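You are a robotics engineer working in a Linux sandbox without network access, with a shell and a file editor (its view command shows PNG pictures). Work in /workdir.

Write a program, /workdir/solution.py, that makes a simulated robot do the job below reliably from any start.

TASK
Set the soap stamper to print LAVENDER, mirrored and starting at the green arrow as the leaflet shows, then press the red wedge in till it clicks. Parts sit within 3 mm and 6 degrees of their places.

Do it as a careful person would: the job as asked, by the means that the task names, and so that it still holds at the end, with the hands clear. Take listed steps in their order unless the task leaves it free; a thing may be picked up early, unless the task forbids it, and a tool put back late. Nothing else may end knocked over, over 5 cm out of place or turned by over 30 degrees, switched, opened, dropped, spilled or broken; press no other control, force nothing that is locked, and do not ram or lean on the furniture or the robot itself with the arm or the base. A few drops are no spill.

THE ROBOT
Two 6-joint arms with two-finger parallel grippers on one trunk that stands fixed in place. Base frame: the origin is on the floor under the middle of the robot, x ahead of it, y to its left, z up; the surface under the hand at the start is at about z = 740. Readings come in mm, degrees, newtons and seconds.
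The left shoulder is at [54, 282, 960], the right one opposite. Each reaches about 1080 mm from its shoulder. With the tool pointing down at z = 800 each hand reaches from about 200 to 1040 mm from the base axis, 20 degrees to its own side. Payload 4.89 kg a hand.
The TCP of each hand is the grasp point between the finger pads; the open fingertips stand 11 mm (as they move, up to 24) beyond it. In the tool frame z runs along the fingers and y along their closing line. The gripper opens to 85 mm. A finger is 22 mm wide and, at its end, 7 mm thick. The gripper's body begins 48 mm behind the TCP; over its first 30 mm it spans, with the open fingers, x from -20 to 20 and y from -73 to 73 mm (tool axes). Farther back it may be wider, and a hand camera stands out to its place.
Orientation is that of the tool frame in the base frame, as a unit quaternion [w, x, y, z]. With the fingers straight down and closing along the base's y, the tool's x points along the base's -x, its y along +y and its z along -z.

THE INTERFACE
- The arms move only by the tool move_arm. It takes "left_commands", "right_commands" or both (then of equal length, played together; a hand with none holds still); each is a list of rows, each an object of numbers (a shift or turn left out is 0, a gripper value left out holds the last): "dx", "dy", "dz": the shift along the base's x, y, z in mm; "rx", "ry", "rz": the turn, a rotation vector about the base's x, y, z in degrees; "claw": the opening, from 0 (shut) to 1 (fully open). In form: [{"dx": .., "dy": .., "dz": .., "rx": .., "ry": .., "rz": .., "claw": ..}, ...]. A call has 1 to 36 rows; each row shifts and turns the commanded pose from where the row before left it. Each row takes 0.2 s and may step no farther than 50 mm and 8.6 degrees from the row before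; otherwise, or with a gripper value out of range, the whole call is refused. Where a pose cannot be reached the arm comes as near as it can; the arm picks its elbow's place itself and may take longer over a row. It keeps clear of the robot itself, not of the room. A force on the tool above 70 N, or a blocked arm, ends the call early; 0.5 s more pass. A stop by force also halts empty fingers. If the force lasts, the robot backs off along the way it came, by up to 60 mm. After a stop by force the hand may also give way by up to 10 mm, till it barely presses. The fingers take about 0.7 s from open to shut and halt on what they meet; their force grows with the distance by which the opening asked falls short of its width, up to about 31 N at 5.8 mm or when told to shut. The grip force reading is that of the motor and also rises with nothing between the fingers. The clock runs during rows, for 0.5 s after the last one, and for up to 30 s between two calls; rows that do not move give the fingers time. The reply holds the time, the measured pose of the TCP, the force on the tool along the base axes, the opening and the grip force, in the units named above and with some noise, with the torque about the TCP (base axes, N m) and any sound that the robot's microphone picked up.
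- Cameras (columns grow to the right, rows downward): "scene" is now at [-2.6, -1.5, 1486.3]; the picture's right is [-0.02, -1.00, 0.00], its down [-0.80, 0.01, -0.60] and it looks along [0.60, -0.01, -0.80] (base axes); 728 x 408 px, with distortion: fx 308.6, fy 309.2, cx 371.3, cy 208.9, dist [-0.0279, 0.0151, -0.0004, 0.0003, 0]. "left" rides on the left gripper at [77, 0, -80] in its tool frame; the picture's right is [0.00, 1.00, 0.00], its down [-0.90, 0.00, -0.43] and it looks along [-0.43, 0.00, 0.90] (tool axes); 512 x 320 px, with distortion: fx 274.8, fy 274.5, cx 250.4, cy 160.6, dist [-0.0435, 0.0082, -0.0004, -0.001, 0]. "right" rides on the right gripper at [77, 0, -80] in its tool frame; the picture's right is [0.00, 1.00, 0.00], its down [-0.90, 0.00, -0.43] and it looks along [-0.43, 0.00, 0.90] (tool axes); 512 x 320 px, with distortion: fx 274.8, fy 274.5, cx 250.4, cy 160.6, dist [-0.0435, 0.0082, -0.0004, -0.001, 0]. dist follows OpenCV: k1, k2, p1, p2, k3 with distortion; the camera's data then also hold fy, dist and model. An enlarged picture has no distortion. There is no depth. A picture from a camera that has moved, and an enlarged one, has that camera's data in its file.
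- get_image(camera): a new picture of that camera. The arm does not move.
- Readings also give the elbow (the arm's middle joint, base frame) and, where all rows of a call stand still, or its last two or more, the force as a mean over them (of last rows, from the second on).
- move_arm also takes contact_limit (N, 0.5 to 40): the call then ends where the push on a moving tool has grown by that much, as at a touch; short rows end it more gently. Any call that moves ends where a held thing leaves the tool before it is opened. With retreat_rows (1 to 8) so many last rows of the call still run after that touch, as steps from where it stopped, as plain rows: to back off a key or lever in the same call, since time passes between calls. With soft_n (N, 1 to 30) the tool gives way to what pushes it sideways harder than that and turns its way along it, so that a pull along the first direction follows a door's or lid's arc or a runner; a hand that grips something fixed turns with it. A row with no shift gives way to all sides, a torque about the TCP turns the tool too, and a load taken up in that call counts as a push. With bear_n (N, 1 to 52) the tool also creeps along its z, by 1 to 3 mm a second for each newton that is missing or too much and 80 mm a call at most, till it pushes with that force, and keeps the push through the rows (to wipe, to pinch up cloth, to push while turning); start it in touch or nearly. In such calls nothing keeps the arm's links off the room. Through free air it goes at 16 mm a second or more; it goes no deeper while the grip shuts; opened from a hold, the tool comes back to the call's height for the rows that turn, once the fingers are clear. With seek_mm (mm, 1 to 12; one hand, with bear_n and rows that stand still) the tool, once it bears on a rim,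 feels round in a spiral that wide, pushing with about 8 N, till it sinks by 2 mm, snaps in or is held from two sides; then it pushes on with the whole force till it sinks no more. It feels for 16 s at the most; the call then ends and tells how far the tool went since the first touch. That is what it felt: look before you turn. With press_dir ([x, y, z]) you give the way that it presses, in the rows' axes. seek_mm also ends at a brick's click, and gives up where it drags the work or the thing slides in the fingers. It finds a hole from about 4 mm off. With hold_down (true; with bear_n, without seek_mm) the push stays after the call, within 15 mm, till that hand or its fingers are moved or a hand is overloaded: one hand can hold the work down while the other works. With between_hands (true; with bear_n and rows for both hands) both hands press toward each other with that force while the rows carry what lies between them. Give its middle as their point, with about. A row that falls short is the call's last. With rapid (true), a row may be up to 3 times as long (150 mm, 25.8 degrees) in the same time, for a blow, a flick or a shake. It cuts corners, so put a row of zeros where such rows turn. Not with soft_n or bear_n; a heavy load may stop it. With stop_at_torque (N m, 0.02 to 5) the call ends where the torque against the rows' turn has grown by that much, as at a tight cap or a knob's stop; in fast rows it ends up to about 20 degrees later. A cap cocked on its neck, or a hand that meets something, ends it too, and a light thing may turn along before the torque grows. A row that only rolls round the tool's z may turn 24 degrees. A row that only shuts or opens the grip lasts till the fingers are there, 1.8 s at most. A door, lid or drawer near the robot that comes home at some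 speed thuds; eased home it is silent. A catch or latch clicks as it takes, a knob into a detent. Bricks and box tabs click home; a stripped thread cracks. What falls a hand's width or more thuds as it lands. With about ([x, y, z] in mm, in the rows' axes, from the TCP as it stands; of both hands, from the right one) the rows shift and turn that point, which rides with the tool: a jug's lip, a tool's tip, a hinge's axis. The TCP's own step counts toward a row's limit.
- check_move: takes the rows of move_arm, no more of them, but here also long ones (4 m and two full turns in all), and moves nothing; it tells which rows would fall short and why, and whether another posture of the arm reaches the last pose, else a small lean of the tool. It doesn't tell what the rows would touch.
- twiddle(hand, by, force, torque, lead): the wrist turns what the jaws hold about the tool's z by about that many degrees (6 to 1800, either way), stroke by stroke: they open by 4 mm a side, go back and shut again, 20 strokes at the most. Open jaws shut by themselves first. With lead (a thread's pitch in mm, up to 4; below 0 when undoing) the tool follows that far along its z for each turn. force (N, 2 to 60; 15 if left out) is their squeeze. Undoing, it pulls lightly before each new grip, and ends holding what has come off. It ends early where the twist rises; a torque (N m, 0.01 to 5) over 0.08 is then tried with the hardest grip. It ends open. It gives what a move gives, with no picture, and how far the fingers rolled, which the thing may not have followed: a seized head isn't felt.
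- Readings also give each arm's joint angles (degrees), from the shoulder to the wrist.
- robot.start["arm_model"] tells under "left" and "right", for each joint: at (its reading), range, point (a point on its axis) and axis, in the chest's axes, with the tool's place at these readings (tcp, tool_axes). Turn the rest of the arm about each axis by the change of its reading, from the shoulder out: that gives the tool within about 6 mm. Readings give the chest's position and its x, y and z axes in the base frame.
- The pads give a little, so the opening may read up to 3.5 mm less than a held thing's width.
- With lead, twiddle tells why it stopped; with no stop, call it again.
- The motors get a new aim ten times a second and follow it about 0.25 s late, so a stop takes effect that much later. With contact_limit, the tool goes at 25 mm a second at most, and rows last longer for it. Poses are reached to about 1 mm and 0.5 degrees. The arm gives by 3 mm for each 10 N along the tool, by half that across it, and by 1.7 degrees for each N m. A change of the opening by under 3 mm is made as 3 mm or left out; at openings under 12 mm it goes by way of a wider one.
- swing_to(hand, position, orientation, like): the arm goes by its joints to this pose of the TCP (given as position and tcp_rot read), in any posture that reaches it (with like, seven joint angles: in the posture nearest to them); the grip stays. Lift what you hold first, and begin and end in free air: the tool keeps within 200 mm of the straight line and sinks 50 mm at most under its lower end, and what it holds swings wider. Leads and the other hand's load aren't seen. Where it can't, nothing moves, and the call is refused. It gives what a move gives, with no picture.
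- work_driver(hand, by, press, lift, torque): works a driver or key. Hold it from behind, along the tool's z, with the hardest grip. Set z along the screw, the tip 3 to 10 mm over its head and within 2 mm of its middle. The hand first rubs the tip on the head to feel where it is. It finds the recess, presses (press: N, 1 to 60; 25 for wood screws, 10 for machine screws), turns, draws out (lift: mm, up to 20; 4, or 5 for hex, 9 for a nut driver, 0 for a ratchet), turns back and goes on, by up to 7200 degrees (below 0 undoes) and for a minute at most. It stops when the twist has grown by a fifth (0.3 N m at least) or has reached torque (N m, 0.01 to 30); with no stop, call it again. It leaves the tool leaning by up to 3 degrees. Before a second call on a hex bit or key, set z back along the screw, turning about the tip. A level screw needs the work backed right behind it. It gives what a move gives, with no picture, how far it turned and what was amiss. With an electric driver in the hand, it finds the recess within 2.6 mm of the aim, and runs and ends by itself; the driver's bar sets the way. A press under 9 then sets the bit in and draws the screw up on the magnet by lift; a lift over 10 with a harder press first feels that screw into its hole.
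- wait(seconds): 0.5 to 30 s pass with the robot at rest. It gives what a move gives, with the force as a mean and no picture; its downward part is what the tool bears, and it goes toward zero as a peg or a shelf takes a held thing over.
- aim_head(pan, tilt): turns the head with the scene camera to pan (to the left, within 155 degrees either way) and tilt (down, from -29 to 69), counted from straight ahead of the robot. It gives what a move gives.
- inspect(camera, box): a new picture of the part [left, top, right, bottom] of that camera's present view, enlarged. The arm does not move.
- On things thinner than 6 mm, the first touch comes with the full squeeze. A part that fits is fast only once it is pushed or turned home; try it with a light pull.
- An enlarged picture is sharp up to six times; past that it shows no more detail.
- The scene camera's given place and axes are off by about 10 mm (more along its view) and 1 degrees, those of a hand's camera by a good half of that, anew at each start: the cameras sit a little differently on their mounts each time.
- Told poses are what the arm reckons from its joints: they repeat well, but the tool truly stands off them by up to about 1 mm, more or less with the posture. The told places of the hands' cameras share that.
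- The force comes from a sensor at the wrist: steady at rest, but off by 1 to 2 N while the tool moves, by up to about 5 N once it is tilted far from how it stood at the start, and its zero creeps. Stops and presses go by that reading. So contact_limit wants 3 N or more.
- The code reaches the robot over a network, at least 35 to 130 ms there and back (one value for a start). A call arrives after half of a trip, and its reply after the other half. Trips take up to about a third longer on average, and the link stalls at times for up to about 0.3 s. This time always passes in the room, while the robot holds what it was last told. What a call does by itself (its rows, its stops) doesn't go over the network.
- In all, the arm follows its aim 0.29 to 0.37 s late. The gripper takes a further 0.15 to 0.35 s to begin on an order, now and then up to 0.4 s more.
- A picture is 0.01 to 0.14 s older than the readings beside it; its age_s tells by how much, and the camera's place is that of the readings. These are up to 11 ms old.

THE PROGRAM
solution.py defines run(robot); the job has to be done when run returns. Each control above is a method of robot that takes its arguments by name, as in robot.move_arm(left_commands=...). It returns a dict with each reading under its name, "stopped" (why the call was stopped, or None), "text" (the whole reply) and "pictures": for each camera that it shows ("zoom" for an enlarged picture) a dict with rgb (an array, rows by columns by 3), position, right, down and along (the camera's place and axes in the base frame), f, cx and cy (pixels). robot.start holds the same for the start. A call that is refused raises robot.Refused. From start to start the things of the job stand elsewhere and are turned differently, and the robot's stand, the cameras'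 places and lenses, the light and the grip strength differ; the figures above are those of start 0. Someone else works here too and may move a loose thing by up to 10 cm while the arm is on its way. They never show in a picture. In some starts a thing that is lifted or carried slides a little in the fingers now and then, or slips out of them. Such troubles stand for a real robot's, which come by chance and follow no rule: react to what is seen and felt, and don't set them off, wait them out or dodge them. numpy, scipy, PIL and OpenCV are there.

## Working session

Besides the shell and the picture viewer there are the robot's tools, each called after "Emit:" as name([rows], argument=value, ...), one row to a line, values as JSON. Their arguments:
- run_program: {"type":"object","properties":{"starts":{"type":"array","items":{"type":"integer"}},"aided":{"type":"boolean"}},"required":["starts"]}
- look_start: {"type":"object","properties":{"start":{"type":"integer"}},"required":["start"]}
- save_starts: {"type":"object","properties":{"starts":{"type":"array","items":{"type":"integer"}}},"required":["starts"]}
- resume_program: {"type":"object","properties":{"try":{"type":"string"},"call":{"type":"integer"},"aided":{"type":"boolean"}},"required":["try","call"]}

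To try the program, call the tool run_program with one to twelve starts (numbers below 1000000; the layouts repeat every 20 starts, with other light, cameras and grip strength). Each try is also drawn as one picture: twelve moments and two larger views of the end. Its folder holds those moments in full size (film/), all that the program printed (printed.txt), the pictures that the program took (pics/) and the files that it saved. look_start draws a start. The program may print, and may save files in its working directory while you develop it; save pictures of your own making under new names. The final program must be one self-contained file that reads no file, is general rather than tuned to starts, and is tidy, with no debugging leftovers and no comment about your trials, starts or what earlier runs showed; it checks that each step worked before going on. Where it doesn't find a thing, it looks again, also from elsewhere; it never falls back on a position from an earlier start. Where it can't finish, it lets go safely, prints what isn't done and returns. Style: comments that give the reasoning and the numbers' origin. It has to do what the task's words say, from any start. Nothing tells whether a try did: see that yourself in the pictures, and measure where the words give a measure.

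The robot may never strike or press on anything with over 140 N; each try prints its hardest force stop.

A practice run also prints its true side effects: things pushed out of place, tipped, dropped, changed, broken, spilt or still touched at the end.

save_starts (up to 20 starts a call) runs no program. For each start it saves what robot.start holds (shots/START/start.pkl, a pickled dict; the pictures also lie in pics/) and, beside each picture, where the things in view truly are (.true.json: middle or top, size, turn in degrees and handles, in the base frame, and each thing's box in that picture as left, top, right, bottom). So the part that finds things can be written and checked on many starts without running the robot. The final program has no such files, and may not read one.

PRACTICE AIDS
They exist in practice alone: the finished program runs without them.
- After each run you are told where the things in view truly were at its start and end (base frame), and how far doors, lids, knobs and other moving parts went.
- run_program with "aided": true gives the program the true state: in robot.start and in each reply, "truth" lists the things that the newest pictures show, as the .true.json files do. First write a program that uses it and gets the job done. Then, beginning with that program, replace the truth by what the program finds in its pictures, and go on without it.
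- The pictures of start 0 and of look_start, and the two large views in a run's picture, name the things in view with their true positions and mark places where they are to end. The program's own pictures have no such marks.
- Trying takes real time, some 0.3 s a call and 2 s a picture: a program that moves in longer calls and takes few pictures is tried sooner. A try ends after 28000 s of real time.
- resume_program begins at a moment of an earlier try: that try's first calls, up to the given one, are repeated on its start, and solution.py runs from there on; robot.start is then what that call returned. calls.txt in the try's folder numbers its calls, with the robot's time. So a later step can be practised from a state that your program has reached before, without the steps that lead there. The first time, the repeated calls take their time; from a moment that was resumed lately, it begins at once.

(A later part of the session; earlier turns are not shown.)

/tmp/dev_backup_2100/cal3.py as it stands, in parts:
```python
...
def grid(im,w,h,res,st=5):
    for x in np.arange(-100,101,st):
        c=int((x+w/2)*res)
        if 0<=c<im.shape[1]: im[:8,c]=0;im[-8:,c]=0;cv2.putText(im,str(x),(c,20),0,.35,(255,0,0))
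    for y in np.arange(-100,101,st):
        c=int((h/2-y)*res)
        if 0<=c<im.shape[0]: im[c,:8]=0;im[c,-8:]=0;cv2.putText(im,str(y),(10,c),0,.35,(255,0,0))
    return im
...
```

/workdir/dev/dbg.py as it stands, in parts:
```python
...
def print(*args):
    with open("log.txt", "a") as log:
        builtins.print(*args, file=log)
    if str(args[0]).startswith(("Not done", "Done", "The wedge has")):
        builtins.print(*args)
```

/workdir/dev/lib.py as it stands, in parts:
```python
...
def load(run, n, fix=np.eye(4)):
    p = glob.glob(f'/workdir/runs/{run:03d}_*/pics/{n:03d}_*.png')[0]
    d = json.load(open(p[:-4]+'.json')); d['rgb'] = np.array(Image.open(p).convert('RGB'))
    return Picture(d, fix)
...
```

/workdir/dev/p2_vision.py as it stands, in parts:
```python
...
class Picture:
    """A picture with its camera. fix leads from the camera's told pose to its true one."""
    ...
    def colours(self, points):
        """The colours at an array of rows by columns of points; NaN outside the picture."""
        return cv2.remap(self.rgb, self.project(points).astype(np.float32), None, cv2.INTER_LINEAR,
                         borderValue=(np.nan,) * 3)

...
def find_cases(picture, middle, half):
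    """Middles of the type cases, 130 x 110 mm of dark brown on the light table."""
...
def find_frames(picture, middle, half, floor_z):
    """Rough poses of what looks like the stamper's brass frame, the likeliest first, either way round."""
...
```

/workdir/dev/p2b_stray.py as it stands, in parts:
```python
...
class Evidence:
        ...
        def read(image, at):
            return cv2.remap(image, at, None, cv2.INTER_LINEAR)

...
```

Emit:
save_starts(starts=[200,201,202,203,204,205,206,207,208,209,210,211,212,213,214,215,216,217,218,219])

```text
shots/200: start.pkl, pics/000_scene.true.json, pics/000_right.true.json, pics/000_left.true.json
shots/201: start.pkl, pics/000_scene.true.json, pics/000_right.true.json, pics/000_left.true.json
shots/202: start.pkl, pics/000_scene.true.json, pics/000_right.true.json, pics/000_left.true.json
shots/203: start.pkl, pics/000_scene.true.json, pics/000_right.true.json, pics/000_left.true.json
shots/204: start.pkl, pics/000_scene.true.json, pics/000_right.true.json, pics/000_left.true.json
shots/205: start.pkl, pics/000_scene.true.json, pics/000_right.true.json, pics/000_left.true.json
shots/206: start.pkl, pics/000_scene.true.json, pics/000_right.true.json, pics/000_left.true.json
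shots/207: start.pkl, pics/000_scene.true.json, pics/000_right.true.json, pics/000_left.true.json
shots/208: start.pkl, pics/000_scene.true.json, pics/000_right.true.json, pics/000_left.true.json
shots/209: start.pkl, pics/000_scene.true.json, pics/000_right.true.json, pics/000_left.true.json
shots/210: start.pkl, pics/000_scene.true.json, pics/000_right.true.json, pics/000_left.true.json
shots/211: start.pkl, pics/000_scene.true.json, pics/000_right.true.json, pics/000_left.true.json
shots/212: start.pkl, pics/000_scene.true.json, pics/000_right.true.json, pics/000_left.true.json
shots/213: start.pkl, pics/000_scene.true.json, pics/000_right.true.json, pics/000_left.true.json
shots/214: start.pkl, pics/000_scene.true.json, pics/000_right.true.json, pics/000_left.true.json
shots/215: start.pkl, pics/000_scene.true.json, pics/000_right.true.json, pics/000_left.true.json
shots/216: start.pkl, pics/000_scene.true.json, pics/000_right.true.json, pics/000_left.true.json
shots/217: start.pkl, pics/000_scene.true.json, pics/000_right.true.json, pics/000_left.true.json
shots/218: start.pkl, pics/000_scene.true.json, pics/000_right.true.json, pics/000_left.true.json
shots/219: start.pkl, pics/000_scene.true.json, pics/000_right.true.json, pics/000_left.true.json
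```

Emit:
save_starts(starts=[220,221,222,223,224,225,226,227,228,229,230,231,232,233,234,235,236,237,238,239])

```text
shots/220: start.pkl, pics/000_scene.true.json, pics/000_right.true.json, pics/000_left.true.json
shots/221: start.pkl, pics/000_scene.true.json, pics/000_right.true.json, pics/000_left.true.json
shots/222: start.pkl, pics/000_scene.true.json, pics/000_right.true.json, pics/000_left.true.json
shots/223: start.pkl, pics/000_scene.true.json, pics/000_right.true.json, pics/000_left.true.json
shots/224: start.pkl, pics/000_scene.true.json, pics/000_right.true.json, pics/000_left.true.json
shots/225: start.pkl, pics/000_scene.true.json, pics/000_right.true.json, pics/000_left.true.json
shots/226: start.pkl, pics/000_scene.true.json, pics/000_right.true.json, pics/000_left.true.json
shots/227: start.pkl, pics/000_scene.true.json, pics/000_right.true.json, pics/000_left.true.json
shots/228: start.pkl, pics/000_scene.true.json, pics/000_right.true.json, pics/000_left.true.json
shots/229: start.pkl, pics/000_scene.true.json, pics/000_right.true.json, pics/000_left.true.json
shots/230: start.pkl, pics/000_scene.true.json, pics/000_right.true.json, pics/000_left.true.json
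shots/231: start.pkl, pics/000_scene.true.json, pics/000_right.true.json, pics/000_left.true.json
shots/232: start.pkl, pics/000_scene.true.json, pics/000_right.true.json, pics/000_left.true.json
shots/233: start.pkl, pics/000_scene.true.json, pics/000_right.true.json, pics/000_left.true.json
shots/234: start.pkl, pics/000_scene.true.json, pics/000_right.true.json, pics/000_left.true.json
shots/235: start.pkl, pics/000_scene.true.json, pics/000_right.true.json, pics/000_left.true.json
shots/236: start.pkl, pics/000_scene.true.json, pics/000_right.true.json, pics/000_left.true.json
shots/237: start.pkl, pics/000_scene.true.json, pics/000_right.true.json, pics/000_left.true.json
shots/238: start.pkl, pics/000_scene.true.json, pics/000_right.true.json, pics/000_left.true.json
shots/239: start.pkl, pics/000_scene.true.json, pics/000_right.true.json, pics/000_left.true.json
```

Emit:
save_starts(starts=[240,241,242,243,244,245,246,247,248,249,250,251,252,253,254,255,256,257,258,259])

```text
shots/240: start.pkl, pics/000_scene.true.json, pics/000_right.true.json, pics/000_left.true.json
shots/241: start.pkl, pics/000_scene.true.json, pics/000_right.true.json, pics/000_left.true.json
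shots/242: start.pkl, pics/000_scene.true.json, pics/000_right.true.json, pics/000_left.true.json
shots/243: start.pkl, pics/000_scene.true.json, pics/000_right.true.json, pics/000_left.true.json
shots/244: start.pkl, pics/000_scene.true.json, pics/000_right.true.json, pics/000_left.true.json
shots/245: start.pkl, pics/000_scene.true.json, pics/000_right.true.json, pics/000_left.true.json
shots/246: start.pkl, pics/000_scene.true.json, pics/000_right.true.json, pics/000_left.true.json
shots/247: start.pkl, pics/000_scene.true.json, pics/000_right.true.json, pics/000_left.true.json
shots/248: start.pkl, pics/000_scene.true.json, pics/000_right.true.json, pics/000_left.true.json
shots/249: start.pkl, pics/000_scene.true.json, pics/000_right.true.json, pics/000_left.true.json
shots/250: start.pkl, pics/000_scene.true.json, pics/000_right.true.json, pics/000_left.true.json
shots/251: start.pkl, pics/000_scene.true.json, pics/000_right.true.json, pics/000_left.true.json
shots/252: start.pkl, pics/000_scene.true.json, pics/000_right.true.json, pics/000_left.true.json
shots/253: start.pkl, pics/000_scene.true.json, pics/000_right.true.json, pics/000_left.true.json
shots/254: start.pkl, pics/000_scene.true.json, pics/000_right.true.json, pics/000_left.true.json
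shots/255: start.pkl, pics/000_scene.true.json, pics/000_right.true.json, pics/000_left.true.json
shots/256: start.pkl, pics/000_scene.true.json, pics/000_right.true.json, pics/000_left.true.json
shots/257: start.pkl, pics/000_scene.true.json, pics/000_right.true.json, pics/000_left.true.json
shots/258: start.pkl, pics/000_scene.true.json, pics/000_right.true.json, pics/000_left.true.json
shots/259: start.pkl, pics/000_scene.true.json, pics/000_right.true.json, pics/000_left.true.json
```

```bash
cd /workdir && cat > dev/t26.py <<'EOF'
exec(open('dev/lib.py').read())
import sys
res=[];ims=[]
for k in range(200,260):
    s=pickle.load(open(f'shots/{k}/start.pkl','rb')); p=Picture(s['pictures']['scene'])
    T=json.load(open(f'shots/{k}/pics/000_scene.true.json')); T=T if isinstance(T,list) else [v for v in T.values() if isinstance(v,list)][0]
    c={t['name']:np.array(t.get('centre',t.get('middle',t.get('top')))) for t in T}
    cases=find_cases(p,(600,0),520); fr=find_frames(p,(600,0),400,776)
    e=[norm((f[:3,3]-c['stamper block'])[:2]) for f in fr[:2]]
    out=[]
    if fr:
        m=fr[0][:3,3]
        for o,n in((1,'left type case'),(-1,'right type case')):
            b=sorted([q for q in cases if 80<(q[1]-m[1])*o<450 and q[0]<m[0]+150],key=lambda q:norm(q-m))
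            out.append(norm((b[0]-c[n])[:2]) if b else 999)
    tab=np.median(p.colours(grid(40,200,10,740)+(380,0,0)).reshape(-1,3),0)
    bad=not e or e[0]>45 or max(out)>45
    res.append((k,tab,e,out,bad))
    if bad: print(k,tab,np.round(e),np.round(out))
print(len(res),'max err',max(r[2][0] for r in res if not r[4]),max(max(r[3]) for r in res if not r[4]))
print('darkest',[(r[0],r[1].round().tolist()) for r in sorted(res,key=lambda r:r[1].sum())[:5]])
print('brightest',[(r[0],r[1].round().tolist()) for r in sorted(res,key=lambda r:-r[1].sum())[:5]])
print('bluest',[(r[0],r[1].round().tolist()) for r in sorted(res,key=lambda r:-r[1][2]/r[1][0])[:4]])
print('reddest',[(r[0],r[1].round().tolist()) for r in sorted(res,key=lambda r:r[1][2]/r[1][0])[:4]])
# hand cameras
H=[]
for k in range(200,260):
    s=pickle.load(open(f'shots/{k}/start.pkl','rb'))
    for side in('left','right'):
        rgb=s['pictures'][side]['rgb'].astype(np.float32); m=np.median(rgb[:200].reshape(-1,3),0)
        H.append((k,side,m,np.abs(np.diff(rgb[:200,:,1],axis=1)).mean()))
print('hand darkest',[(h[0],h[1],h[2].tolist()) for h in sorted(H,key=lambda h:h[2].sum())[:5]])
print('hand brightest',[(h[0],h[1],h[2].tolist()) for h in sorted(H,key=lambda h:-h[2].sum())[:5]])
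print('hand grain',[(h[0],h[1],round(float(h[3]),1)) for h in sorted(H,key=lambda h:-h[3])[:5]])
EOF
python3 dev/t26.py
```

```text
60 max err 32.31098884280702 37.013511046643494
darkest [(228, [169.0, 148.0, 109.0]), (257, [166.0, 151.0, 118.0]), (227, [185.0, 158.0, 116.0]), (234, [175.0, 166.0, 131.0]), (223, [193.0, 163.0, 119.0])]
brightest [(220, [255.0, 236.0, 187.0]), (242, [243.0, 227.0, 180.0]), (222, [254.0, 223.0, 171.0]), (200, [252.0, 218.0, 171.0]), (235, [241.0, 218.0, 173.0])]
bluest [(244, [186.0, 179.0, 151.0]), (206, [215.0, 205.0, 172.0]), (256, [190.0, 178.0, 152.0]), (226, [190.0, 183.0, 150.0])]
reddest [(218, [244.0, 203.0, 141.0]), (223, [193.0, 163.0, 119.0]), (227, [185.0, 158.0, 116.0]), (214, [232.0, 199.0, 147.0])]
hand darkest [(227, 'right', [111.0, 97.0, 68.0]), (208, 'right', [119.0, 105.0, 78.0]), (250, 'right', [124.0, 111.0, 80.0]), (237, 'right', [127.0, 111.0, 85.0]), (248, 'right', [129.0, 114.0, 84.0])]
hand brightest [(220, 'left', [209.0, 199.0, 170.0]), (251, 'left', [215.0, 196.0, 163.0]), (220, 'right', [211.0, 199.0, 161.0]), (259, 'left', [212.0, 195.0, 158.0]), (202, 'left', [223.0, 189.0, 147.0])]
hand grain [(227, 'right', 3.8), (210, 'right', 3.7), (200, 'right', 3.6), (219, 'left', 3.5), (242, 'left', 3.4)]
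```

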